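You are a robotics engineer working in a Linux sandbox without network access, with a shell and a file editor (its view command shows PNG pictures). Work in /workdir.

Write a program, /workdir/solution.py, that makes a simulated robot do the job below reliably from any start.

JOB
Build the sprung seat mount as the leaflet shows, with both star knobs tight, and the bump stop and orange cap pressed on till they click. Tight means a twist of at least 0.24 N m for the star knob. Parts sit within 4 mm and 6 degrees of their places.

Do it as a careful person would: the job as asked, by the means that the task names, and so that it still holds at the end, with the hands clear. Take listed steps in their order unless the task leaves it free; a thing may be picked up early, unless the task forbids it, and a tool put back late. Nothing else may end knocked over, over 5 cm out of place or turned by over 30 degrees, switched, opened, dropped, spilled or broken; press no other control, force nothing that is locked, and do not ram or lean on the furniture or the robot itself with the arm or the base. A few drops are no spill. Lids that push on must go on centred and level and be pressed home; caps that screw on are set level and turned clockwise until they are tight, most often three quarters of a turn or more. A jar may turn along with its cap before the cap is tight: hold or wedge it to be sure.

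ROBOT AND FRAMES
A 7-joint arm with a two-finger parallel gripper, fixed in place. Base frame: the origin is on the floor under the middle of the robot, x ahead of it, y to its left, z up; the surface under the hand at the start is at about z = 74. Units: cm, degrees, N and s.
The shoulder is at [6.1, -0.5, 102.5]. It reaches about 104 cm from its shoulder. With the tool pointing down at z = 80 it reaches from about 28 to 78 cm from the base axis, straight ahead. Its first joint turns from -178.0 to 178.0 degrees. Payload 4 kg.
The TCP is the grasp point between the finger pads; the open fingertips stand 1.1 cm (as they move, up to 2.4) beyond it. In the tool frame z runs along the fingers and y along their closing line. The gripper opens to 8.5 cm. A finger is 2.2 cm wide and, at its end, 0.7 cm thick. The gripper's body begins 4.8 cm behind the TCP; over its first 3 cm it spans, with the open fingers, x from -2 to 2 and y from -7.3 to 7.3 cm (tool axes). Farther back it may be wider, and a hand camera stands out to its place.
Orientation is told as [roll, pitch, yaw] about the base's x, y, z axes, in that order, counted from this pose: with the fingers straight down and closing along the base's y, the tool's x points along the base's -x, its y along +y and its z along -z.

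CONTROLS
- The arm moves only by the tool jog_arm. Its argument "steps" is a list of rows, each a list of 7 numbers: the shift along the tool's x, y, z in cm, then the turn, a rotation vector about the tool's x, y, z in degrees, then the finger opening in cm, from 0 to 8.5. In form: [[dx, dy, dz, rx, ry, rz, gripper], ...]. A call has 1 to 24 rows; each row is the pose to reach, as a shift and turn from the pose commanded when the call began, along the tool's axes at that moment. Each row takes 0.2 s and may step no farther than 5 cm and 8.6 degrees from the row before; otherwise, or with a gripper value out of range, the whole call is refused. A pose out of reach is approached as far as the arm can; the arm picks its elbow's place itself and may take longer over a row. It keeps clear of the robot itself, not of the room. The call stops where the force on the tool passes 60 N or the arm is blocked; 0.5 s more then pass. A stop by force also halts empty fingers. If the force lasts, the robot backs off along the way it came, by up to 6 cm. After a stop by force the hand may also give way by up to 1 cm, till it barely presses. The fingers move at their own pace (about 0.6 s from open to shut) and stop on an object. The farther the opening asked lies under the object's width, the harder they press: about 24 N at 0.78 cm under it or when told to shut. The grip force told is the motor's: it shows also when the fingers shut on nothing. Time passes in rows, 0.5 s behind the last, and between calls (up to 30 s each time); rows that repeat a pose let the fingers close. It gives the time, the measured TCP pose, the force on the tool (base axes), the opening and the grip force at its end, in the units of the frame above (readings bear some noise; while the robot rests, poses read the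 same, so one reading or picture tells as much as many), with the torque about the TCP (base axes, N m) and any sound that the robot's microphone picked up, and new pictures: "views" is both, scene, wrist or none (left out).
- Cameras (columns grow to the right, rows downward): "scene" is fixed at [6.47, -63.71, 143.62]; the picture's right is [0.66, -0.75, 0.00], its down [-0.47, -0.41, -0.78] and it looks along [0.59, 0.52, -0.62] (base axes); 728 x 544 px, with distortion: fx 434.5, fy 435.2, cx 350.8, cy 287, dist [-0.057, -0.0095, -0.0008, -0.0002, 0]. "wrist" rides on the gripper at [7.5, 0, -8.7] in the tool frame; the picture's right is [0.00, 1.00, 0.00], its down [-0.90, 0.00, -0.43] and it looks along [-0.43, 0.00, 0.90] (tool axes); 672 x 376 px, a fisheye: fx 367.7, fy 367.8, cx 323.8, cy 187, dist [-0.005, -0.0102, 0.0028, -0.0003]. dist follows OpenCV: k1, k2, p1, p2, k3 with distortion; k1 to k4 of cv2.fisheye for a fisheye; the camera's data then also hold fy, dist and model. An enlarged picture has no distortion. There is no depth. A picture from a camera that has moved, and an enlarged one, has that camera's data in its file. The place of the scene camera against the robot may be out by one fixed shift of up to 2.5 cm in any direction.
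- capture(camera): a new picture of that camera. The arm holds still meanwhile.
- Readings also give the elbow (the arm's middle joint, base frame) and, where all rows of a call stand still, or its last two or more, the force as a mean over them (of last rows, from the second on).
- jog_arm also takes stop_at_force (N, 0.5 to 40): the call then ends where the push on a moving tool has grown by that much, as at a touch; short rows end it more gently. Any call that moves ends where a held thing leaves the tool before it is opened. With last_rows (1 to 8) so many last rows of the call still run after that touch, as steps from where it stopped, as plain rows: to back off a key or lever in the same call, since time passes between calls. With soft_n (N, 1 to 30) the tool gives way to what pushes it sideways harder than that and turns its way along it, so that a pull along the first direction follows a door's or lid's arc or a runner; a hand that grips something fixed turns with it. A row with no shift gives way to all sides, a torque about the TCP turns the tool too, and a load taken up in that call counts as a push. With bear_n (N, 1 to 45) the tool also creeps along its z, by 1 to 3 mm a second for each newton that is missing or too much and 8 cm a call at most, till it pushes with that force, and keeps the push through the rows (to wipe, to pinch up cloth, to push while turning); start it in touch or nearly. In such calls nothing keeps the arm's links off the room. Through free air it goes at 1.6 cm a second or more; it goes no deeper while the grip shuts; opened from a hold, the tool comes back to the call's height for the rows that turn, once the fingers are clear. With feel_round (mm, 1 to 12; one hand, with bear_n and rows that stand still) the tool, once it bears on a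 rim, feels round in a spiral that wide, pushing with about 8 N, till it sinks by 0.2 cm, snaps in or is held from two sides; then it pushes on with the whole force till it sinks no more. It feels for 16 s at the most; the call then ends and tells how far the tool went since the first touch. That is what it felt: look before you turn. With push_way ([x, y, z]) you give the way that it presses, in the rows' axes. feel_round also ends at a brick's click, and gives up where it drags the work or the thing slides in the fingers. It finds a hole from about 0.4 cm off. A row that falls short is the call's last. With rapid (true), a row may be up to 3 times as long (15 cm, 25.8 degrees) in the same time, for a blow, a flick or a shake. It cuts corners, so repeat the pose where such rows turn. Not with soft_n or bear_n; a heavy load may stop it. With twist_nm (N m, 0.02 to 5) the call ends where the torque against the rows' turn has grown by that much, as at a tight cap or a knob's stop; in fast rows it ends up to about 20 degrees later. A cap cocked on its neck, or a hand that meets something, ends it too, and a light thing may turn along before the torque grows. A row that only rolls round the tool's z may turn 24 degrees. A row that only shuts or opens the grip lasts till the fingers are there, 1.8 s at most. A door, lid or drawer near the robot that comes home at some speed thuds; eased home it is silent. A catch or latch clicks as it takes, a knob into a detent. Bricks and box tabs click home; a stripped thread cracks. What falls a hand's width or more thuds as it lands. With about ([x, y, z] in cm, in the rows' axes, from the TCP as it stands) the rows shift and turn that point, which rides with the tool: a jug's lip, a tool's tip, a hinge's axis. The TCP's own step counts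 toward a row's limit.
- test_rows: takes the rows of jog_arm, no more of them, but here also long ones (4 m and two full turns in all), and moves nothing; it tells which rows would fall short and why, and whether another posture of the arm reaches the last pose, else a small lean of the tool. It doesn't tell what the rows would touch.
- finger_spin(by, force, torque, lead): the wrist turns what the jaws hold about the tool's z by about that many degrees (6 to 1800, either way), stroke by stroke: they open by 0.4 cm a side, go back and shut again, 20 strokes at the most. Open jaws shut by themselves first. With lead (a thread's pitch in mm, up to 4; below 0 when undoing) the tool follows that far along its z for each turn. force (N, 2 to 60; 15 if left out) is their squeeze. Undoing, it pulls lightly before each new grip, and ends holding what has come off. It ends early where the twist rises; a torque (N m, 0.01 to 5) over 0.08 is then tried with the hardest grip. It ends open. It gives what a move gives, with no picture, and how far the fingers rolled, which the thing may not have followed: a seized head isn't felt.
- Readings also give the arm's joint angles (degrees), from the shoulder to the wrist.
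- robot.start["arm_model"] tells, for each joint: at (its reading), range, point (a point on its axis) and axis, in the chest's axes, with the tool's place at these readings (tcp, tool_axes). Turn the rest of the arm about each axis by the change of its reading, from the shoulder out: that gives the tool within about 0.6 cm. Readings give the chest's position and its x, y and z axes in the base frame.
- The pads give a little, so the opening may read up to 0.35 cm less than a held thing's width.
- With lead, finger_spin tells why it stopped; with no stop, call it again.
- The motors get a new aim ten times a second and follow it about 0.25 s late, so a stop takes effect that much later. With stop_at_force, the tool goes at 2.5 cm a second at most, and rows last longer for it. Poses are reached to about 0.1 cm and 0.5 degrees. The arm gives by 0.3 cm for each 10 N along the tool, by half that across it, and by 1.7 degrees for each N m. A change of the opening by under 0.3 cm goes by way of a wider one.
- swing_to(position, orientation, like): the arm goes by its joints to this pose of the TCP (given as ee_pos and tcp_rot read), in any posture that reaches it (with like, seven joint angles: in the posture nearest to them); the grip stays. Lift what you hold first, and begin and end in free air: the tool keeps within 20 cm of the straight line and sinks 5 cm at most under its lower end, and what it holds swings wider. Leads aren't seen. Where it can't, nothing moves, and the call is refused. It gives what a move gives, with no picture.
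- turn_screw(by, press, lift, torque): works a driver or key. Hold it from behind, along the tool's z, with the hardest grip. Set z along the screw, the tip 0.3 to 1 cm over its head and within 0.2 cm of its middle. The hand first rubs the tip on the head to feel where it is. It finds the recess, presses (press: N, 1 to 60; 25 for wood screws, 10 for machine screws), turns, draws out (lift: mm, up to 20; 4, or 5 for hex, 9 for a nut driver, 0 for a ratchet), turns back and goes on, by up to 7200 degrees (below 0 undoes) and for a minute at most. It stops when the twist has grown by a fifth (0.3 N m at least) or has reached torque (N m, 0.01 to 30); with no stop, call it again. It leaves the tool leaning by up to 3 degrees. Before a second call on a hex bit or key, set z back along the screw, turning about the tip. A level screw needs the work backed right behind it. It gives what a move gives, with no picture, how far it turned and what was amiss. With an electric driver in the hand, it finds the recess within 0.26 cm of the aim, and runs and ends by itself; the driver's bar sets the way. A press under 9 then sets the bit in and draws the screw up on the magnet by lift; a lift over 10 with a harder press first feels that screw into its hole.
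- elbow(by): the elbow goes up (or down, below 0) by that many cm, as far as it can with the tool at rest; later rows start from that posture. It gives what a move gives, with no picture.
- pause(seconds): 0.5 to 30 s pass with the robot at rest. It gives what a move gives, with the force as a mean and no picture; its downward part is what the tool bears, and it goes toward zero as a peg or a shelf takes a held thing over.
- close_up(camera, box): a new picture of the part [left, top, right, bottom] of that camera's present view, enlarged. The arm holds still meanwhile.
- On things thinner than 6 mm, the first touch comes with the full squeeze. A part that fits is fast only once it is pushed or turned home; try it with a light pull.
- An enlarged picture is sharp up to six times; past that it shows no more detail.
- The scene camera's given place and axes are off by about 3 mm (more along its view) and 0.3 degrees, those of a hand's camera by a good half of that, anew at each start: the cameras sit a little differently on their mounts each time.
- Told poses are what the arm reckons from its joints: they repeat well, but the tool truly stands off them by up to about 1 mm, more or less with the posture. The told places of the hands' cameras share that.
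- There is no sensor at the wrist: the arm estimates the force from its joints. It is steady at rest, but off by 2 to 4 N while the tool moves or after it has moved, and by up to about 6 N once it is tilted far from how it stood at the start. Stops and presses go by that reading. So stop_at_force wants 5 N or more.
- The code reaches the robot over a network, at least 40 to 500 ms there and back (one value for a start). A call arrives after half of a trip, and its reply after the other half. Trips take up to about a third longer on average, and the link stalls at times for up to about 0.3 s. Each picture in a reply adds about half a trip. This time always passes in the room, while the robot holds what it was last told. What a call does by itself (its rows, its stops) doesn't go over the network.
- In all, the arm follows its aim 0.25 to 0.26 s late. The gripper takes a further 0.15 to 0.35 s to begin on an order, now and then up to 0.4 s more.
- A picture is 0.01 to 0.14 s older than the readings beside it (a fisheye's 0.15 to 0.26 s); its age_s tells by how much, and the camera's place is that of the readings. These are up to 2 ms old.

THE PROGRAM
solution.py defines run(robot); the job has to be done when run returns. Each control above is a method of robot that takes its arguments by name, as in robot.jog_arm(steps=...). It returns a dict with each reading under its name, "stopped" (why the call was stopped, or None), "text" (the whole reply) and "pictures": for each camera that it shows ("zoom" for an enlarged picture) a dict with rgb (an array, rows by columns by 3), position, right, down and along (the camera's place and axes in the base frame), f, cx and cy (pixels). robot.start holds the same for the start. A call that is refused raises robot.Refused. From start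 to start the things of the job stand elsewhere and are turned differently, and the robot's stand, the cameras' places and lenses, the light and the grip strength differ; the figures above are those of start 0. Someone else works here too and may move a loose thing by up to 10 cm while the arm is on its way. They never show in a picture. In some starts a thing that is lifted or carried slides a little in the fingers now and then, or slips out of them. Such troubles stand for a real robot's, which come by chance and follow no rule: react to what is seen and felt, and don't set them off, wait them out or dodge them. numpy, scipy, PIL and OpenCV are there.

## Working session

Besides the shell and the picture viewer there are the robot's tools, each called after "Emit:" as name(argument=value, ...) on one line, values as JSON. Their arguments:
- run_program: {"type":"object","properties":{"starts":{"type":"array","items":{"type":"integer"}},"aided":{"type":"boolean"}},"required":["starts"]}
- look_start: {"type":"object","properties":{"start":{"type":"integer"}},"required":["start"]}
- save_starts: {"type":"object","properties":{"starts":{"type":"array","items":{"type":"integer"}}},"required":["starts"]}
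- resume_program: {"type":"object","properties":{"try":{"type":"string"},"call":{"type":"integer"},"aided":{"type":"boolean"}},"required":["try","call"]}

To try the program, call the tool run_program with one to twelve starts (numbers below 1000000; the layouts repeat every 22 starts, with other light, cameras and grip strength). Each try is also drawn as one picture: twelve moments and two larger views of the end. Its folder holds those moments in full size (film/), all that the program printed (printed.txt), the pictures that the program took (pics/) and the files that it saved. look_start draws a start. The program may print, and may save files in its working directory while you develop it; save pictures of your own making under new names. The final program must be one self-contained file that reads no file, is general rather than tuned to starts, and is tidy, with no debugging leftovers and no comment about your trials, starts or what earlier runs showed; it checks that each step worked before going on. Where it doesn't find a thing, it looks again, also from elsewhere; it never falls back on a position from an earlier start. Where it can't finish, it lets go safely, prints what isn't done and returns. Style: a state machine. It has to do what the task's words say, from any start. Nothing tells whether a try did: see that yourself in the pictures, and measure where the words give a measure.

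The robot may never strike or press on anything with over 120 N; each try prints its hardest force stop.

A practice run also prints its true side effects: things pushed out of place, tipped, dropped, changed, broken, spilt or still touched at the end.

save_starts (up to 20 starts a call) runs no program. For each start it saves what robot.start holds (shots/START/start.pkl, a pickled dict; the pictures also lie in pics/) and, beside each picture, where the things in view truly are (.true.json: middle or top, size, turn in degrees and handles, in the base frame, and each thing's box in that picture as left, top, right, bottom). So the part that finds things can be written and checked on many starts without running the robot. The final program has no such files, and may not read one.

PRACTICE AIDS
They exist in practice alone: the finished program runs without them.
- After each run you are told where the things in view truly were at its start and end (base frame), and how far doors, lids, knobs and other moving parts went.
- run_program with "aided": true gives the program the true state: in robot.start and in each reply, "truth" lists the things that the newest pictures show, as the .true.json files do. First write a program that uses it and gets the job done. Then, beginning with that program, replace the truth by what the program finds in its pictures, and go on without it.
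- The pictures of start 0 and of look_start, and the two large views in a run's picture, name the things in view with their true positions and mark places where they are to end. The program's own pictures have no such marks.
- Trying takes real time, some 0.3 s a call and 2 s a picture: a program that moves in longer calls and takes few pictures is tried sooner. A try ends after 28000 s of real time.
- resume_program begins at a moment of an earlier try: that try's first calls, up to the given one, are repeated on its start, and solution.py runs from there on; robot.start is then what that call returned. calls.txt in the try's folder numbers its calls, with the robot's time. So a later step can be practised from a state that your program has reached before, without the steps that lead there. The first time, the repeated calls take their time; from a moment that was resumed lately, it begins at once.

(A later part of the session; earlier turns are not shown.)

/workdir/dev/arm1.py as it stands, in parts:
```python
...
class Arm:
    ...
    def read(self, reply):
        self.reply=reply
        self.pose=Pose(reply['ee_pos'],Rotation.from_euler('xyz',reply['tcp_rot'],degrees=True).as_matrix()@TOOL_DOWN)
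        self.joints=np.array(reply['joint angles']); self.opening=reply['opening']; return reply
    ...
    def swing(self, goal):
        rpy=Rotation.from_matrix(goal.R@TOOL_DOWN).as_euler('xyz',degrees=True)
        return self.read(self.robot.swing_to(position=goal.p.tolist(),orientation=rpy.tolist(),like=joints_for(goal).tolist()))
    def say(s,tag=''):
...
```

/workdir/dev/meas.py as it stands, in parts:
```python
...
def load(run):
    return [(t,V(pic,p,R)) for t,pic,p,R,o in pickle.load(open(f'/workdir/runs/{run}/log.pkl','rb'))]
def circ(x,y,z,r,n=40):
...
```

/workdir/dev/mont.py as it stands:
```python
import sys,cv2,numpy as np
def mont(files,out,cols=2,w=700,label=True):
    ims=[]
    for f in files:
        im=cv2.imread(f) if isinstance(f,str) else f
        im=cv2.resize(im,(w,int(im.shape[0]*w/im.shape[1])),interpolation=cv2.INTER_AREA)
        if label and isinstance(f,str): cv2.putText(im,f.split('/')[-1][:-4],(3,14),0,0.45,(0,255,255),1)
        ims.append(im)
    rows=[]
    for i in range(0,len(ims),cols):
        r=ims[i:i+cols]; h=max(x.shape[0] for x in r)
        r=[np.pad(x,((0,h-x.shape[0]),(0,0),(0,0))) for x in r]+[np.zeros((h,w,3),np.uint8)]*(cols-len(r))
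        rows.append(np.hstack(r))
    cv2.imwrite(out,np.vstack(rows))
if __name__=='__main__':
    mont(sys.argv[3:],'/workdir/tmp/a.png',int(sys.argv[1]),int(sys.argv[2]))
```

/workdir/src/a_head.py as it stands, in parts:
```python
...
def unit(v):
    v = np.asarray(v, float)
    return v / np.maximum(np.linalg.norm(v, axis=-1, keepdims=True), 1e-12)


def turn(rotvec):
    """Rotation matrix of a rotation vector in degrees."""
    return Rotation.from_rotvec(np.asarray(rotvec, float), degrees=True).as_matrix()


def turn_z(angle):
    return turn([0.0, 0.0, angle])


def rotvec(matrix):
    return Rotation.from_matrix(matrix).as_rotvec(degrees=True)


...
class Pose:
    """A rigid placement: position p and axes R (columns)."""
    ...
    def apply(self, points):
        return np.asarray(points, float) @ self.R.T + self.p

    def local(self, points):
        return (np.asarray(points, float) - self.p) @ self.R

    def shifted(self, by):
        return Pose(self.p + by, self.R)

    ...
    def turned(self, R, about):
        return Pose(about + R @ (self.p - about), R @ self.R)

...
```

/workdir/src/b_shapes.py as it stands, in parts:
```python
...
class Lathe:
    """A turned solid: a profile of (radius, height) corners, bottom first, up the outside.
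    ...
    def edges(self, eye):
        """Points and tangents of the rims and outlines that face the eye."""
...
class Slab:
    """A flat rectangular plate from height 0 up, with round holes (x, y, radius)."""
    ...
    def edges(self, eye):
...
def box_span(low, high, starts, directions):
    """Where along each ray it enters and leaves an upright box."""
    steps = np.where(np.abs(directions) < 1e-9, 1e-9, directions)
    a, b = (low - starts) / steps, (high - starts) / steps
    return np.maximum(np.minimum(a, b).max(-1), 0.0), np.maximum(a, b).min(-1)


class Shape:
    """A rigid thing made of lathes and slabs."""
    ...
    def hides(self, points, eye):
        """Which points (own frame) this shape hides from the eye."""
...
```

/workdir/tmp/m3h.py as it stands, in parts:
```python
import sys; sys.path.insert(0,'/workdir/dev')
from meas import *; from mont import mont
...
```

Emit:
run_program(starts=[4,15,8])

```text
start 4: the program ran to its end; ended at 26 s after 17 calls; force stops 0; side effects: none; picture: runs/007_start4/film.png
truly, at the start (base frame, cm): mount base middle [52.3, 26.8, 80.1], turned -40.0 degrees; spring seat middle [14.6, 54.9, 74.9], turned 33.0 degrees; coil spring middle [40.4, 63.7, 77.5], turned -65.0 degrees; guide bush middle [26.3, 18.2, 74.9], turned -60.0 degrees; rebound buffer middle [75.4, 2.4, 75.1], turned 134.0 degrees; spring seat middle [25.9, 37.6, 75.3], turned -50.0 degrees; coil spring middle [56.6, 45.1, 77.5], turned 134.0 degrees; guide bush middle [34.3, 48.7, 75.3], turned 79.0 degrees; rebound buffer middle [68.5, -11.8, 75.1], turned 30.0 degrees; bridge plate middle [44.6, 17.9, 78.0], turned 135.0 degrees; bearing race middle [81.2, -16.3, 74.4], turned -11.0 degrees; ball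 cage middle [78.1, 21.6, 74.4], turned 169.0 degrees; seat flange middle [68.3, 7.2, 75.4], turned 67.0 degrees; star knob middle [80.3, 5.1, 75.8], turned -119.0 degrees; star knob middle [59.8, -12.2, 75.5], turned 35.0 degrees; bump stop middle [45.1, 55.7, 76.0], turned -30.0 degrees
truly, at the end (base frame, cm): mount base middle [52.3, 26.8, 80.1], turned -40.0 degrees; spring seat middle [14.6, 54.9, 74.9], turned 33.0 degrees; coil spring middle [40.4, 63.7, 77.5], turned -65.0 degrees; guide bush middle [26.3, 18.2, 74.9], turned -60.0 degrees; rebound buffer middle [75.4, 2.4, 75.1], turned 134.0 degrees; spring seat middle [25.9, 37.6, 75.3], turned -50.0 degrees; coil spring middle [56.6, 45.1, 77.5], turned 134.0 degrees; guide bush middle [34.3, 48.7, 75.3], turned 79.0 degrees; rebound buffer middle [68.5, -11.8, 75.1], turned 30.0 degrees; bridge plate middle [44.6, 17.9, 78.0], turned 135.0 degrees; bearing race middle [81.2, -16.3, 74.4], turned -11.0 degrees; ball cage middle [78.1, 21.6, 74.4], turned 169.0 degrees; seat flange middle [68.3, 7.2, 75.4], turned 67.0 degrees; star knob middle [80.3, 5.1, 75.8], turned -119.0 degrees; star knob middle [59.8, -12.2, 75.5], turned 35.0 degrees; bump stop middle [45.1, 55.7, 76.0], turned -30.0 degrees
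swing t 7.5 p [5.99, 49.03, 110.99] [0.0, 24.0, -90.0] q [89, 7, 0, 92, 0, 57, 0] F [0.5, -0.5, -2.1] T [0.3, 0.12, 0.11] op 8.53 0.2 stop None []
end t 18.9 p [34.72, -39.68, 111.06] [0.1, 24.0, 126.3] q [-2, 11, 63, 93, -16, 59, 15] F [0.9, 0.8, -1.0] T [-0.1, 0.02, -0.12] op 8.53 0.0 stop None ["joints allow a turn about the tool's z of: [230.0, -170.0]"]
boom t 25.6 p [50.29, 7.93, 117.98] [-79.8, 0.0, -170.1] q [-29, 38, -9, 76, -61, 112, 30] F [-1.2, -0.8, -0.7] T [0.25, -0.06, -0.29] op 8.53 0.0 stop None ["joints allow a turn about the tool's z of: [200.0, -150.0]"]

start 15: the program ran to its end; ended at 22 s after 14 calls; force stops 0; side effects: none; picture: runs/007_start15/film.png
truly, at the start (base frame, cm): mount base middle [54.1, -4.6, 80.1], turned 178.0 degrees; spring seat middle [52.8, 32.3, 75.3], turned -171.0 degrees; coil spring middle [65.1, 21.2, 77.5], turned -84.0 degrees; guide bush middle [29.8, 14.9, 75.3], turned -165.0 degrees; rebound buffer middle [36.6, -45.9, 75.1], turned -159.0 degrees; spring seat middle [44.0, 24.1, 75.3], turned 91.0 degrees; coil spring middle [49.2, 6.0, 77.5], turned 14.0 degrees; guide bush middle [43.3, 39.8, 74.9], turned -72.0 degrees; rebound buffer middle [25.8, -27.8, 74.7], turned -130.0 degrees; bridge plate middle [31.9, -8.4, 77.7], turned -98.0 degrees; bearing race middle [55.0, -27.2, 74.8], turned -73.0 degrees; ball cage middle [33.9, -11.0, 74.5], turned -162.0 degrees; seat flange middle [53.6, -40.9, 75.4], turned 97.0 degrees; star knob middle [48.3, -16.5, 75.4], turned -157.0 degrees; star knob middle [58.8, -54.8, 75.4], turned -106.0 degrees; bump stop middle [36.1, 12.7, 76.4], turned -86.0 degrees
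truly, at the end (base frame, cm): mount base middle [54.1, -4.6, 80.1], turned 178.0 degrees; spring seat middle [52.8, 32.3, 75.3], turned -171.0 degrees; coil spring middle [65.1, 21.2, 77.5], turned -84.0 degrees; guide bush middle [29.8, 14.9, 75.3], turned -165.0 degrees; rebound buffer middle [36.6, -45.9, 75.1], turned -159.0 degrees; spring seat middle [44.0, 24.1, 75.3], turned 91.0 degrees; coil spring middle [49.2, 6.0, 77.5], turned 14.0 degrees; guide bush middle [43.3, 39.8, 74.9], turned -72.0 degrees; rebound buffer middle [25.8, -27.8, 74.7], turned -130.0 degrees; bridge plate middle [31.9, -8.4, 77.7], turned -98.0 degrees; bearing race middle [55.0, -27.2, 74.8], turned -73.0 degrees; ball cage middle [33.9, -11.0, 74.5], turned -162.0 degrees; seat flange middle [53.6, -40.9, 75.4], turned 97.0 degrees; star knob middle [48.3, -16.5, 75.4], turned -157.0 degrees; star knob middle [58.8, -54.8, 75.4], turned -106.0 degrees; bump stop middle [36.1, 12.7, 76.4], turned -86.0 degrees
swing t 9.2 p [6.01, 49.0, 110.98] [0.1, 23.7, -89.9] q [88, 8, -2, 91, 0, 57, 0] F [0.5, 1.9, 1.8] T [-0.41, 0.23, 0.28] op 8.51 0.0 stop None []
end t 22.1 p [34.89, -39.67, 110.99] [-0.1, 24.1, 125.8] q [-3, 11, 63, 93, -15, 59, 14] F [-0.3, 0.5, 0.7] T [0.14, 0.12, 0.3] op 8.51 0.1 stop None ["joints allow a turn about the tool's z of: [230.0, -170.0]"]

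start 8: the program ran to its end; ended at 22 s after 14 calls; force stops 0; side effects: none; picture: runs/007_start8/film.png
truly, at the start (base frame, cm): mount base middle [51.9, 32.7, 80.1], turned -177.0 degrees; spring seat middle [33.6, 39.7, 75.3], turned -111.0 degrees; coil spring middle [10.1, 42.6, 77.9], turned -48.0 degrees; guide bush middle [20.3, 26.6, 75.1], turned 141.0 degrees; rebound buffer middle [60.6, -3.4, 75.1], turned -104.0 degrees; spring seat middle [18.4, 66.4, 74.9], turned 62.0 degrees; coil spring middle [20.6, 49.5, 77.9], turned 173.0 degrees; guide bush middle [40.5, 68.4, 74.9], turned -86.0 degrees; rebound buffer middle [63.9, -9.1, 75.1], turned 137.0 degrees; bridge plate middle [31.6, 16.3, 77.4], turned -57.0 degrees; bearing race middle [57.7, -11.6, 74.4], turned 155.0 degrees; ball cage middle [88.2, -0.7, 74.4], turned 21.0 degrees; seat flange middle [71.3, 6.2, 75.4], turned 40.0 degrees; star knob middle [88.5, 9.4, 75.4], turned 57.0 degrees; star knob middle [56.4, 14.3, 75.4], turned -57.0 degrees; bump stop middle [35.7, 51.8, 76.4], turned 42.0 degrees
truly, at the end (base frame, cm): mount base middle [51.9, 32.7, 80.1], turned -177.0 degrees; spring seat middle [33.6, 39.7, 75.3], turned -111.0 degrees; coil spring middle [10.1, 42.6, 77.9], turned -48.0 degrees; guide bush middle [20.3, 26.6, 75.1], turned 141.0 degrees; rebound buffer middle [60.6, -3.4, 75.1], turned -104.0 degrees; spring seat middle [18.4, 66.4, 74.9], turned 62.0 degrees; coil spring middle [20.6, 49.5, 77.9], turned 173.0 degrees; guide bush middle [40.5, 68.4, 74.9], turned -86.0 degrees; rebound buffer middle [63.9, -9.1, 75.1], turned 137.0 degrees; bridge plate middle [31.6, 16.3, 77.4], turned -57.0 degrees; bearing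 race middle [57.7, -11.6, 74.4], turned 155.0 degrees; ball cage middle [88.2, -0.7, 74.4], turned 21.0 degrees; seat flange middle [71.3, 6.2, 75.4], turned 40.0 degrees; star knob middle [88.5, 9.4, 75.4], turned 57.0 degrees; star knob middle [56.4, 14.3, 75.4], turned -57.0 degrees; bump stop middle [35.7, 51.8, 76.4], turned 42.0 degrees
swing t 6.8 p [5.99, 48.97, 110.97] [-0.1, 24.0, -90.1] q [90, 7, 0, 92, 0, 57, 0] F [-0.5, 0.2, -0.6] T [0.02, -0.05, 0.0] op 8.51 0.0 stop None []
end t 21.4 p [34.79, -39.73, 111.0] [-0.3, 24.1, 126.0] q [-1, 11, 66, 93, -17, 59, 16] F [2.7, 0.7, -1.0] T [-0.15, 0.47, -0.07] op 8.51 0.1 stop None ["joints allow a turn about the tool's z of: [230.0, -170.0]"]
```

```bash
cd /workdir; ls -l --time-style=full-iso runs/007*/log.pkl
```

```text
-rw-r--r-- 1 agent agent 8131875 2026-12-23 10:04:42.052230547 +0000 runs/007_start15/log.pkl
-rw-r--r-- 1 agent agent 8890529 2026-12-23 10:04:50.896230970 +0000 runs/007_start4/log.pkl
-rw-r--r-- 1 agent agent 8131875 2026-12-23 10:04:44.688230674 +0000 runs/007_start8/log.pkl
```

```bash
cd /workdir; python3 - <<'EOF'
import pickle,sys
sys.path.insert(0,'dev')
from mont import mont
L=pickle.load(open('runs/007_start4/log.pkl','rb')); M=pickle.load(open('runs/007_start15/log.pkl','rb'))
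print(L[0][1]['f'],L[0][1]['cx'],L[0][1]['cy'])
mont([l[1]['rgb'][:,:,::-1].copy() for l in L[:4]+L[6:]+M[2:5]],'tmp/a.png',4,400)
EOF
```

```text
363.2 335.4 334.2
```

View /workdir/tmp/a.png

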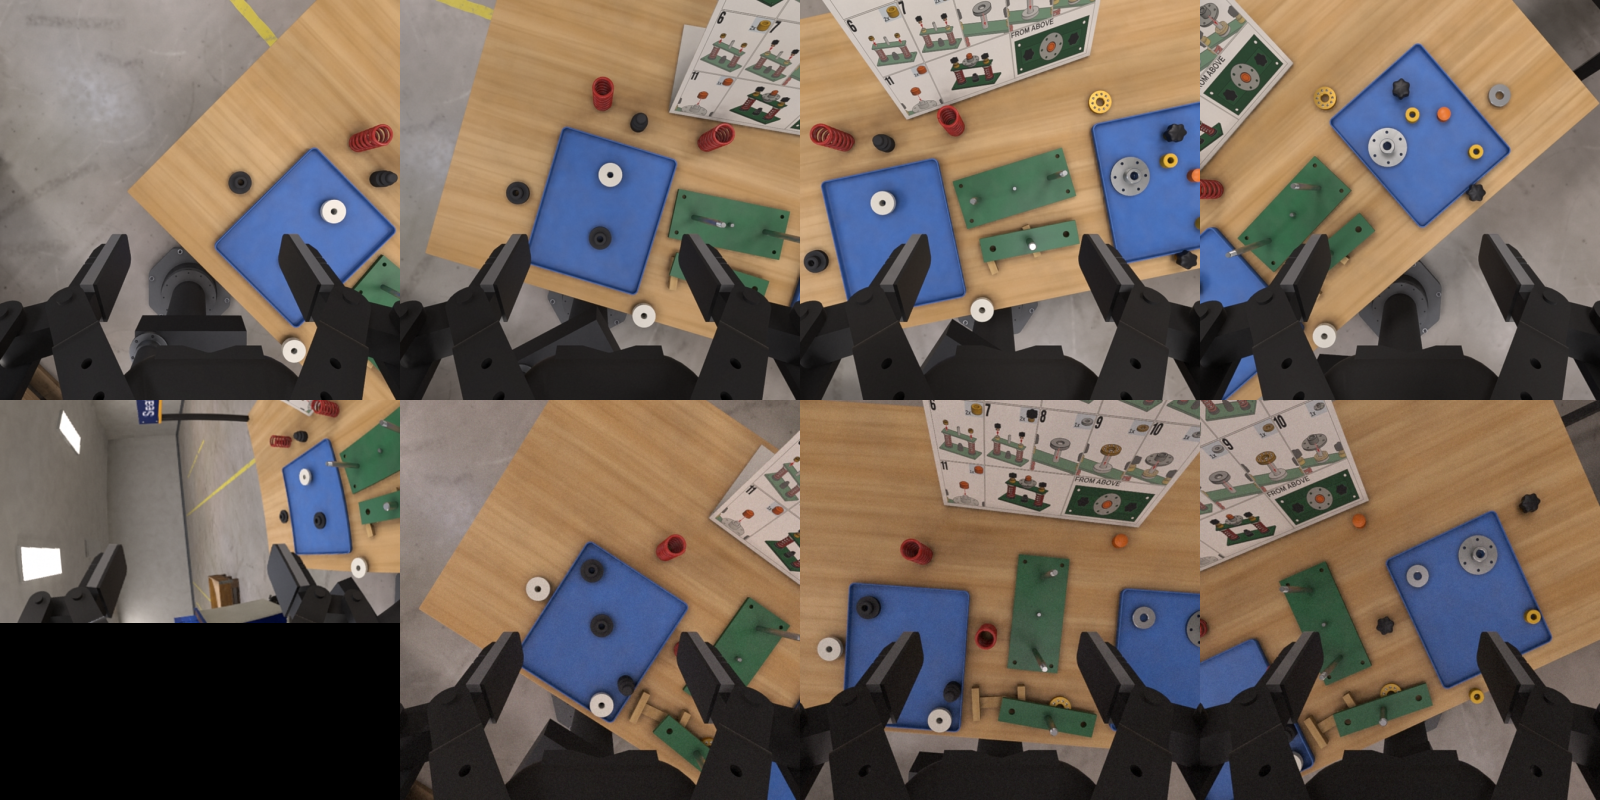

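```bash
cd /workdir; df -h . | tail -1; cat > src/c_parts.py <<'EOF'


# ----------------------------------------------------------------------------- the parts

class Kind:
    """A sort of part: its shape, its colour, and the band (low, high, width) to grip it by."""

    def __init__(self, name, colour, shape, band, reversible=False):
        self.name, self.colour, self.shape, self.reversible = name, colour, shape, reversible
        self.band_low, self.band_high, self.width = band


def washer(radius, bore, low, high, edge):
    outside = [(radius - edge, low), (radius, low + edge), (radius, high - edge), (radius - edge, high)]
    return Shape(Lathe([(bore, low + 0.1), (bore + 0.1, low)] + (outside if edge else outside[1:3])
                       + [(bore + 0.1, high), (bore, high - 0.1)]))


def pin(radius, low, high, edge, at=(0, 0, 0)):
    return Lathe([(0, low), (radius, low), (radius, high - edge), (radius - edge, high), (0, high)],
                 at, sides=36)


def post(low, at=(0, 0, 0)):
    return Lathe([(0, low), (0.6, low), (0.6, POST_TOP - 1.35), (0.5, POST_TOP - 1.25),
                  (0.5, POST_TOP - 0.1), (0.4, POST_TOP), (0, POST_TOP)], at, sides=36)


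BASE_THICKNESS, PEG_TOP, POST_TOP, POST_X = 0.8, 1.8, 12.2, 8.0
PLATE_THICKNESS, SPINDLE_TOP = 0.6, 5.2
TRAY_FLOOR = 0.4

SEAT_PROFILE = [(0.675, 0.1), (0.775, 0), (2.5, 0), (2.5, 0.8), (1.435, 0.8), (1.435, 1.6),
                (1.235, 1.8), (0.775, 1.8), (0.675, 1.7)]
SEAT = Kind('spring seat', 'black', Shape(Lathe(SEAT_PROFILE)), (0.8, 1.6, 2.87))
BUSH = Kind('guide bush', 'pale', Shape(Lathe([(r, 1.8 - z) for r, z in SEAT_PROFILE[::-1]])),
            (1.0, 1.8, 5.0))
SPRING = Kind('coil spring', 'red', Shape(Lathe(
    [(1.6, 0.3), (1.67, 0.12), (1.85, 0.05), (2.02, 0.12), (2.08, 0.3), (2.08, 6.65), (2.02, 6.83),
     (1.85, 6.9), (1.67, 6.83), (1.6, 6.65)], smooth=True)), (4.0, 7.0, 4.2), reversible=True)
BUMP = Kind('bump stop', 'black', Shape(Lathe(
    [(0, 0), (1.8, 0), (1.8, 1.8), (1.35, 2.2), (1.55, 2.8), (1.1, 3.2), (1.1, 3.7), (0.99, 3.91),
     (0.8, 4.0), (0, 4.0)])), (0.0, 1.8, 3.6))
BUFFER = Kind('rebound buffer', 'yellow', washer(1.5, 0.675, 0, 1.4, 0.1), (0.1, 1.3, 3.0), reversible=True)
KNOB = Kind('star knob', 'black', Shape(
    Lathe([(0, 0), (1.1, 0), (1.1, 1.4), (0, 1.4)], smooth=True),
    Lathe([(0, 1.3), (1.7, 1.3), (1.78, 1.335), (1.815, 1.42), (1.815, 2.48), (1.78, 2.565), (1.7, 2.6),
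           (0, 2.8)], lobes=(6, 0.098), smooth=True, sides=120)), (1.4, 2.5, 3.5))
RACE = Kind('bearing race', 'pale', washer(2.4, 0.875, 0, 0.8, 0.07), (0.07, 0.73, 4.8), reversible=True)
CAGE = Kind('ball cage', 'yellow', washer(2.4, 0.875, 0.05, 0.85, 0), (0.05, 0.85, 4.8), reversible=True)
FLANGE = Kind('seat flange', 'pale', Shape(Lathe(
    [(0.875, 0.1), (0.975, 0), (4.2, 0), (4.2, 0.5), (1.6, 0.5), (1.6, 1.9), (1.5, 2.0), (0.975, 2.0),
     (0.875, 1.9)])), (0.5, 1.9, 3.2))
CAP = Kind('orange cap', 'orange', Shape(Lathe([(0, 0), (1.4, 0), (1.4, 1.3), (0, 1.6)])), (0.0, 1.3, 2.8))
PLATE = Kind('bridge plate', 'green', Shape(
    Slab(21.0, 5.2, PLATE_THICKNESS, [(POST_X, 0, 0.69), (-POST_X, 0, 0.69)]),
    pin(0.8, PLATE_THICKNESS, SPINDLE_TOP, 0.2)), (1.6, 5.0, 1.6))
ROUND_KINDS = (SEAT, BUMP, SPRING, BUSH, BUFFER, KNOB, RACE, CAGE, FLANGE, CAP)

BASE = Shape(Slab(25.0, 11.0, BASE_THICKNESS, [(x, y, 0.4) for x in (11, -11) for y in (4, -4)]),
             post(BASE_THICKNESS, (POST_X, 0, 0)), post(BASE_THICKNESS, (-POST_X, 0, 0)),
             pin(0.5, BASE_THICKNESS, PEG_TOP, 0.15))


def fingertip(opening):
    """How far the fingertips stand beyond the TCP at this opening."""
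    return 1.1 + 1.3 * (np.sqrt(1 - ((opening / 2 - 0.48) / 5.7) ** 2) - 0.75) / 0.25


def hand_boxes(opening):
    """Boxes (low corners, high corners) that enclose the hand, in the tool frame."""
    half, tip = opening / 2, fingertip(opening)
    finger = [((-1.1, half, tip - 1.2), (1.1, half + 0.75, tip)),
              ((-1.1, half, tip - 3.8), (1.1, half + 1.2, tip - 1.2)),
              ((-2.0, half, -6.0), (2.0, half + 3.1, tip - 3.7)),
              ((-2.0, 0.0, -10.0), (2.0, max(half + 3.1, 6.4), -4.8))]
    mirrored = [((a[0], -b[1], a[2]), (b[0], -a[1], b[2])) for a, b in finger]
    body = [((-4.4, -4.4, -36.0), (4.4, 4.4, -7.8)), ((-6.5, -2.0, -13.5), (-3.5, 2.0, -8.0)),
            ((4.0, -1.8, -12.5), (10.5, 1.8, -7.9)), ((3.0, -4.7, -19.0), (8.5, 4.7, -14.0))]
    boxes = np.array(finger + mirrored + body)
    return boxes[:, 0], boxes[:, 1]


FINGER_BOXES = 8


def box_corners(low, high):
    pick = np.array([[i & 1, i >> 1 & 1, i >> 2] for i in range(8)], bool)
    return np.where(pick, high[..., None, :], low[..., None, :])
EOF
cat > src/d_view.py <<'EOF'


# ----------------------------------------------------------------------------- pictures and fits

class View:
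    """An enlarged picture of the hand camera, with the camera's corrected place."""

    def __init__(self, picture, tool, opening, mount):
        self.rgb = picture['rgb']
        self.f, self.centre = picture['f'], np.array([picture['cx'], picture['cy']])
        self.size = np.array(self.rgb.shape[1::-1])
        self.told = Pose(picture['position'], np.c_[picture['right'], picture['down'], picture['along']])
        self.camera = self.told @ mount
        self.tool, self.opening = tool, opening
        self.layers = {}

    def project(self, points):
        q = self.camera.local(points)
        return self.f * q[..., :2] / np.maximum(q[..., 2:], 0.05) + self.centre

    def on_level(self, pixels, z):
        """Where the rays through these pixels meet the level z."""
        q = (np.asarray(pixels, float) - self.centre) / self.f
        rays = np.concatenate([q, np.ones_like(q[..., :1])], -1) @ self.camera.R.T
        return self.camera.p + rays * (z - self.camera.p[2]) / np.minimum(rays[..., 2:], -0.05)

    def scale(self, point):
        """Pixels for each cm at that point."""
        return self.f / max(self.camera.local(point)[2], 1.0)

    def frames(self, pixels, margin=3):
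        return ((pixels > margin) & (pixels < self.size - 1 - margin)).all(-1)

    def hidden_by_hand(self, points):
        low, high = (b[:FINGER_BOXES, None] for b in hand_boxes(self.opening))
        starts = self.tool.local(points)
        enter, leave = box_span(low, high, starts, self.tool.local(self.camera.p) - starts)
        return (np.minimum(leave, 1.0) > enter + 0.01).any(0)

    def silhouette(self, clouds, grow=0):
        """Mask of the convex outlines of these point clouds."""
        mask = np.zeros(self.rgb.shape[:2], np.uint8)
        for cloud in clouds:
            pixels = np.round(np.clip(self.project(cloud), -8000, 8000)).astype(np.int32)
            cv2.fillConvexPoly(mask, cv2.convexHull(pixels), 1)
        return grown(mask, grow)

    def hand_mask(self):
        corners = box_corners(*hand_boxes(self.opening))[:FINGER_BOXES + 1]
        corners[..., 2] = np.maximum(corners[..., 2], -9.0)
        return self.silhouette(self.tool.apply(corners), 0.25 * self.f / 11)

    def layer(self, colour, blur):
        """The picture as edges are sought in it, and the strength of its grain."""
        colour = colour if colour in ('red', 'green') else None
        if (colour, blur) not in self.layers:
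            image = np.sqrt(255 * (self.rgb.astype(np.float32) + 4))
            if colour == 'red':
                smooth = cv2.GaussianBlur(image, (0, 0), 0.8)
                redness = np.log(smooth[..., 0] / smooth[..., 1])
                image = np.repeat(np.clip((redness - 0.25) * 400, 0, 60)[..., None], 3, -1)
            image = cv2.GaussianBlur(image, (0, 0), blur)
            slope = np.linalg.norm(image[::4, 1:] - image[::4, :-1], axis=-1)
            self.layers[colour, blur] = image, max(float(np.median(slope)), 0.35 / blur)
        return self.layers[colour, blur]


def grown(mask, by):
    size = 2 * int(round(by)) + 1
    return cv2.dilate(mask.astype(np.uint8), cv2.getStructuringElement(cv2.MORPH_ELLIPSE, (size, size))) > 0


def sample(image, pixels):
    pixels = pixels.astype(np.float32)
    return cv2.remap(image, pixels[..., 0], pixels[..., 1], cv2.INTER_LINEAR, borderMode=cv2.BORDER_REPLICATE)


class Fit:
    """Fits a shape's edges to one picture.

    spread: how far the pose may be from the guess, as shifts (cm) along and turns (degrees)
    about axes. search: how far (cm) to look for it across the picture. others: (shape, pose)
    pairs that may hide it. Gives pose, support (the share of its edges that the picture
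    shows), seen (the share of it in view) and evidence (edge length shown less length missed).
    """

    def __init__(self, view, shape, guess, spread, search=0.0, axes=None, others=(), colour=None):
        self.view, self.shape, self.others, self.colour = view, shape, others, colour
        self.pose, self.guess = guess, guess
        self.support = self.seen = self.evidence = 0.0
        self.information = np.zeros((6, 6))
        self.spread = np.r_[spread[:3], np.radians(spread[3:])]
        self.prior = np.kron(np.eye(2), np.eye(3) if axes is None else axes.T) / self.spread[:, None]
        self.scale = view.scale(guess.apply(shape.middle))
        if not self.trace():
            return
        if search:
            self.sweep(search)
        window = max(0.9 * min(self.spread[:3].max(), 0.3) * self.scale, 4.0)
        for step in range(14):
            if step % 3 == 0 and not self.trace():
                return
            self.improve(max(window * 0.75 ** max(step - 2, 0), 2.5))
        if self.trace():
            self.judge()

    def trace(self):
        """Picks the edge points that should show; False if there are too few."""
        view, eye = self.view, self.view.camera.p
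        points, tangents = self.shape.edges(self.pose.local(eye))
        placed = self.pose.apply(points)
        keep = view.frames(view.project(placed)) & ~view.hidden_by_hand(placed)
        for shape, pose in self.others:
            keep &= ~shape.hides(pose.local(placed), pose.local(eye))
        self.points, self.tangents = points[keep], tangents[keep]
        self.seen = float(keep.mean()) if len(keep) else 0.0
        return keep.sum() >= 12

    def projected(self):
        placed = self.pose.apply(self.points)
        pixels = self.view.project(placed)
        along = unit(self.view.project(placed + 0.01 * self.tangents @ self.pose.R.T) - pixels)
        return placed, pixels, along, along[:, ::-1] * [-1, 1]

    def sweep(self, search):
        """Tries shifts on a grid, across the line of sight or along the table."""
        cell = max(1, int(round(search * self.scale / 9)))
        image, grain = self.view.layer(self.colour, max(1.0, 0.6 * cell))
        _, pixels, _, normals = self.projected()
        every = max(1, len(pixels) // 250)
        pixels, normals = pixels[::every], normals[::every]
        steps = np.arange(-9, 10) * cell
        shifts = np.stack(np.meshgrid(steps, steps), -1).reshape(-1, 2)
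        shifts = shifts[np.linalg.norm(shifts, axis=1) <= search * self.scale + cell / 2]
        at = pixels + shifts[:, None]
        slope = np.linalg.norm(sample(image, at + normals * 0.5) - sample(image, at - normals * 0.5), axis=-1)
        best = shifts[np.argmax((slope / (slope + 6 * grain)).mean(1))]
        middle = self.view.camera.local(self.pose.apply(self.shape.middle))
        rate = self.scale * np.c_[np.eye(2), -middle[:2] / middle[2]] @ self.view.camera.R.T
        loose = np.linalg.inv(self.prior[:3, :3].T @ self.prior[:3, :3])
        self.pose = self.pose.shifted(loose @ rate.T @ np.linalg.solve(rate @ loose @ rate.T, best))

    def match(self, window):
        """For each edge point: its offset to the picture's nearest strong edge, and the weight."""
        blur = 1.0 if window < 8 else 2.0
        image, grain = self.view.layer(self.colour, blur)
        placed, pixels, along, normals = self.projected()
        offsets = np.arange(-np.ceil(window / blur) * 2 - 2, np.ceil(window / blur) * 2 + 3) * blur / 2
        line = pixels[:, None] + normals[:, None] * offsets[:, None]
        strip = sum(sample(image, line + k * along[:, None]) for k in (-1.5, 0, 1.5)) / 3
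        slope = np.linalg.norm(strip[:, 2:] - strip[:, :-2], axis=-1) / (blur * grain)
        middle, offsets = slope[:, 1:-1], offsets[2:-2]
        peaks = (middle >= slope[:, 2:]) & (middle > slope[:, :-2]) & (middle > 2.0)
        merit = peaks * middle / (middle + 6) * np.exp(-0.5 * (offsets / (0.7 * window)) ** 2)
        rows, best = np.arange(len(pixels)), merit.argmax(1)
        before, top, after = (slope[rows, best + k] for k in range(3))
        found = offsets[best] + blur / 4 * (before - after) / np.minimum(before - 2 * top + after, -1e-6)
        weight = (merit.max(1) > 0) * np.clip((top - 1.5) / 4, 0, 1)
        return placed, normals, np.where(weight > 0, found, 0.0), weight

    def improve(self, window):
        placed, normals, offset, weight = self.match(window)
        camera, pivot = self.view.camera, self.pose.apply(self.shape.middle)
        q = camera.local(placed)
        slopes = np.c_[normals, -(normals * q[:, :2]).sum(1) / q[:, 2]] * (self.view.f / q[:, 2:])
        slopes = slopes @ camera.R.T
        jacobian = np.c_[slopes, np.cross(placed - pivot, slopes)]
        away = np.r_[pivot - self.guess.apply(self.shape.middle),
                     np.radians(rotvec(self.pose.R @ self.guess.R.T))]
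        stiffness = self.prior.T @ self.prior
        noise = 0.8 * window
        step = np.zeros(6)
        for _ in range(4):
            share = weight / (1 + ((offset - jacobian @ step) / (0.3 * window)) ** 2) / noise ** 2
            self.information = jacobian.T @ (jacobian * share[:, None])
            step = np.linalg.solve(self.information + stiffness,
                                   jacobian.T @ (share * offset) - stiffness @ away)
        self.pose = self.pose.turned(turn(np.degrees(step[3:])), pivot).shifted(step[:3])

    def judge(self):
        slack = max(1.0, (0.1 if self.colour == 'red' else 0.025) * self.scale)
        _, _, offset, weight = self.match(max(2.5, slack))
        self.shown = (np.abs(offset) < slack) * np.minimum(2 * weight, 1)
        self.support = float(self.shown.mean())
        pixels = self.projected()[1]
        cells = np.round(pixels / max(3.0, 0.2 * self.scale)).astype(int)
        _, index = np.unique(cells, axis=0, return_inverse=True)
        shown = np.zeros(index.max() + 1)
        np.maximum.at(shown, index.ravel(), self.shown)
        self.evidence = float((shown - 0.5 * (1 - shown)).sum())
EOF
cat > dev/load.py <<'EOF'
import glob, pickle, sys, time, json
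sys.path.insert(0,'/workdir/dev')
from mont import mont
for f in sorted(glob.glob('/workdir/src/[a-z]_*.py')): exec(compile(open(f).read(),f,'exec'))
np.set_printoptions(precision=3,suppress=True,linewidth=160)
def load(run,mount=Pose()):
    return [(t,View(pic,Pose(p,R),o,mount)) for t,pic,p,R,o in pickle.load(open(f'/workdir/runs/{run}/log.pkl','rb'))]
def overlay(fit,im=None,text=''):
    v=fit.view
    if im is None: im=v.rgb[:,:,::-1].copy()
    if hasattr(fit,'shown'):
        for u,s in zip(v.project(fit.pose.apply(fit.points)),fit.shown):
            cv2.circle(im,(int(u[0]*16),int(u[1]*16)),22,(0,255,0) if s>.5 else (255,0,255),-1,cv2.LINE_AA,4)
    cv2.putText(im,text,(5,30),0,0.9,(0,0,0),5); cv2.putText(im,text,(5,30),0,0.9,(255,255,255),2)
    return im
EOF
cat > tmp/t2.py <<'EOF'
exec(open('/workdir/dev/load.py').read())
c=np.load('tmp/cal5.npy'); L=load('005_start0',Pose(c[:3],turn(c[3:])))
T={'seat':(SEAT,[39.1,20.85,74.35]),'spring':(SPRING,[52.75,26.13,74.35]),'bush':(BUSH,[56.53,43.5,73.9]),'bump':(BUMP,[62.13,3.08,73.93]),'flange':(FLANGE,[53.7,-32.57,74.33]),'race':(RACE,[49,-44.15,74.33]),'knob':(KNOB,[41.95,-52.65,73.93]),'cap':(CAP,[51.87,-23.86,74.33]),'buffer':(BUFFER,[36,-24.05,74.35]),'cage':(CAGE,[27.96,-18.06,73.93])}
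rng=np.random.default_rng(0); ims=[]
for i,(t,v) in enumerate(L[:30]):
    k,p=T[t]; out=[]; t0=time.time()
    for j in range(6):
        g=Pose(p+rng.normal(0,1,3)*[.4,.4,.2],turn(rng.normal(0,2,3))@turn_z(137))
        f=Fit(v,k.shape,g,[1,1,.4,5,5,15 if k is KNOB else 1],search=1.5,colour=k.colour); out.append(np.r_[f.pose.p-p,f.pose.tilt,f.support,f.evidence])
    out=np.array(out); print(t,np.median(out,0),'sd',out.std(0)[:5],'%.2fs'%((time.time()-t0)/6))
    if i%3==0: ims.append(overlay(f))
for t,v in L[30:35]:
    f=Fit(v,BASE,Pose([49.5,-4,74],turn_z(87)),[1,1,.5,2,2,3],search=1.5); print(f.pose.p,rotvec(f.pose.R@turn_z(-88)),f.support)
ims.append(overlay(f))
for t,v in L[41:44]:
    f=Fit(v,PLATE.shape,Pose([31.5,0,75.4],turn_z(90)),[1,1,1,10,10,3],search=1.5); print(f.pose.p,rotvec(f.pose.R@turn_z(-91)),f.support)
ims.append(overlay(f))
mont(ims,'tmp/a.png',4,380)
EOF
python3 tmp/t2.py
```

```text
/dev/vda        252G  1.7G   80G   2% /
seat [ -0.004  -0.014   0.011   0.013   0.894 217.498] sd [0.    0.    0.    0.004 0.002] 0.05s
seat [  0.004  -0.059  -0.015   0.037   0.904 217.544] sd [0.    0.    0.    0.006 0.002] 0.05s
seat [ -0.016   0.007   0.005   0.211   0.848 172.372] sd [0.    0.001 0.001 0.004 0.002] 0.06s
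spring [  0.038  -0.02   -0.128   0.177   0.944 113.25 ] sd [0.001 0.003 0.002 0.031 0.002] 0.04s
spring [ 0.032  0.019  0.073  0.308  0.864 94.391] sd [0.012 0.026 0.111 0.244 0.013] 0.04s
spring [  0.152   0.007  -0.115   1.659   0.924 114.198] sd [0.123 0.007 0.039 0.397 0.018] 0.03s
bush [ -0.019   0.034   0.034   0.06    0.94  133.725] sd [0.    0.    0.001 0.01  0.002] 0.04s
bush [  0.02   -0.032   0.081   0.092   0.939 135.357] sd [0.001 0.    0.001 0.012 0.001] 0.04s
bush [ -0.079   0.002   0.043   0.084   0.888 117.191] sd [0.002 0.001 0.001 0.006 0.004] 0.03s
bump [  0.011   0.064  -0.019   0.05    0.721 150.787] sd [0.001 0.    0.001 0.012 0.011] 0.05s
bump [ -0.025  -0.005  -0.009   0.054   0.708 144.404] sd [0.    0.001 0.001 0.007 0.006] 0.05s
bump [ 0.006  0.02   0.018  0.201  0.596 99.598] sd [0.003 0.007 0.003 0.038 0.007] 0.05s
flange [  0.027   0.005   0.002   0.155   0.908 219.918] sd [0.001 0.001 0.001 0.007 0.004] 0.05s
flange [ -0.021  -0.027   0.068   0.042   0.923 224.746] sd [0.001 0.001 0.001 0.004 0.002] 0.05s
flange [ -0.023   0.079   0.032   0.132   0.91  203.357] sd [0.001 0.001 0.001 0.003 0.003] 0.05s
race [  0.025  -0.003  -0.001   0.065   0.973 165.032] sd [0.    0.    0.001 0.01  0.005] 0.04s
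race [ -0.055  -0.019   0.05    0.133   0.952 163.887] sd [0.    0.    0.    0.015 0.005] 0.04s
race [ -0.02    0.075   0.055   0.161   0.969 154.248] sd [0.    0.002 0.001 0.007 0.002] 0.05s
knob [-0.02  -0.005 -0.043  0.284  1.    74.   ] sd [0.001 0.    0.001 0.02  0.   ] 0.03s
knob [-0.033 -0.021 -0.05   0.114  1.    73.   ] sd [0.    0.    0.    0.016 0.   ] 0.04s
knob [-0.017  0.093  0.047  0.86   0.898 76.25 ] sd [0.    0.002 0.002 0.007 0.002] 0.04s
cap [ 0.071  0.03   0.061  0.083  0.974 64.113] sd [0.001 0.001 0.001 0.024 0.007] 0.04s
cap [-0.009 -0.016  0.043  0.123  1.    66.   ] sd [0.    0.    0.001 0.01  0.   ] 0.03s
cap [-0.03   0.007  0.026  0.381  0.9   62.135] sd [0.003 0.004 0.006 0.028 0.009] 0.02s
buffer [  0.01    0.009   0.028   0.083   0.932 126.117] sd [0.    0.001 0.001 0.007 0.005] 0.05s
buffer [ -0.066  -0.015   0.009   0.184   0.953 129.347] sd [0.    0.001 0.001 0.006 0.002] 0.05s
buffer [ -0.002  -0.026   0.014   0.207   0.964 109.925] sd [0.    0.001 0.001 0.013 0.002] 0.04s
cage [  0.013  -0.006  -0.02    0.164   0.938 145.883] sd [0.    0.001 0.001 0.012 0.012] 0.05s
cage [ -0.021  -0.004  -0.03    0.16    0.907 136.004] sd [0.001 0.001 0.002 0.027 0.003] 0.04s
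cage [  0.001   0.03   -0.052   0.154   0.925 125.25 ] sd [0.001 0.002 0.001 0.012 0.009] 0.05s
[49.128 -4.469 73.917] [0.104 0.06  0.201] 0.8720073699951172
[49.099 -4.488 73.931] [-0.045  0.062  0.308] 0.8320814967155457
[49.126 -4.502 73.911] [-0.103  0.063  0.214] 0.8245536088943481
[49.144 -4.53  73.919] [-0.026 -0.06   0.313] 0.8239352107048035
[49.129 -4.552 73.881] [-0.034 -0.05   0.278] 0.8055676221847534
[31.075 -0.258 75.101] [-6.173 -2.134  0.294] 0.8528321385383606
[31.06  -0.268 75.106] [-6.198 -1.851  0.179] 0.9532850980758667
[31.089 -0.244 75.134] [-6.182 -2.047  0.274] 0.8744778037071228
```

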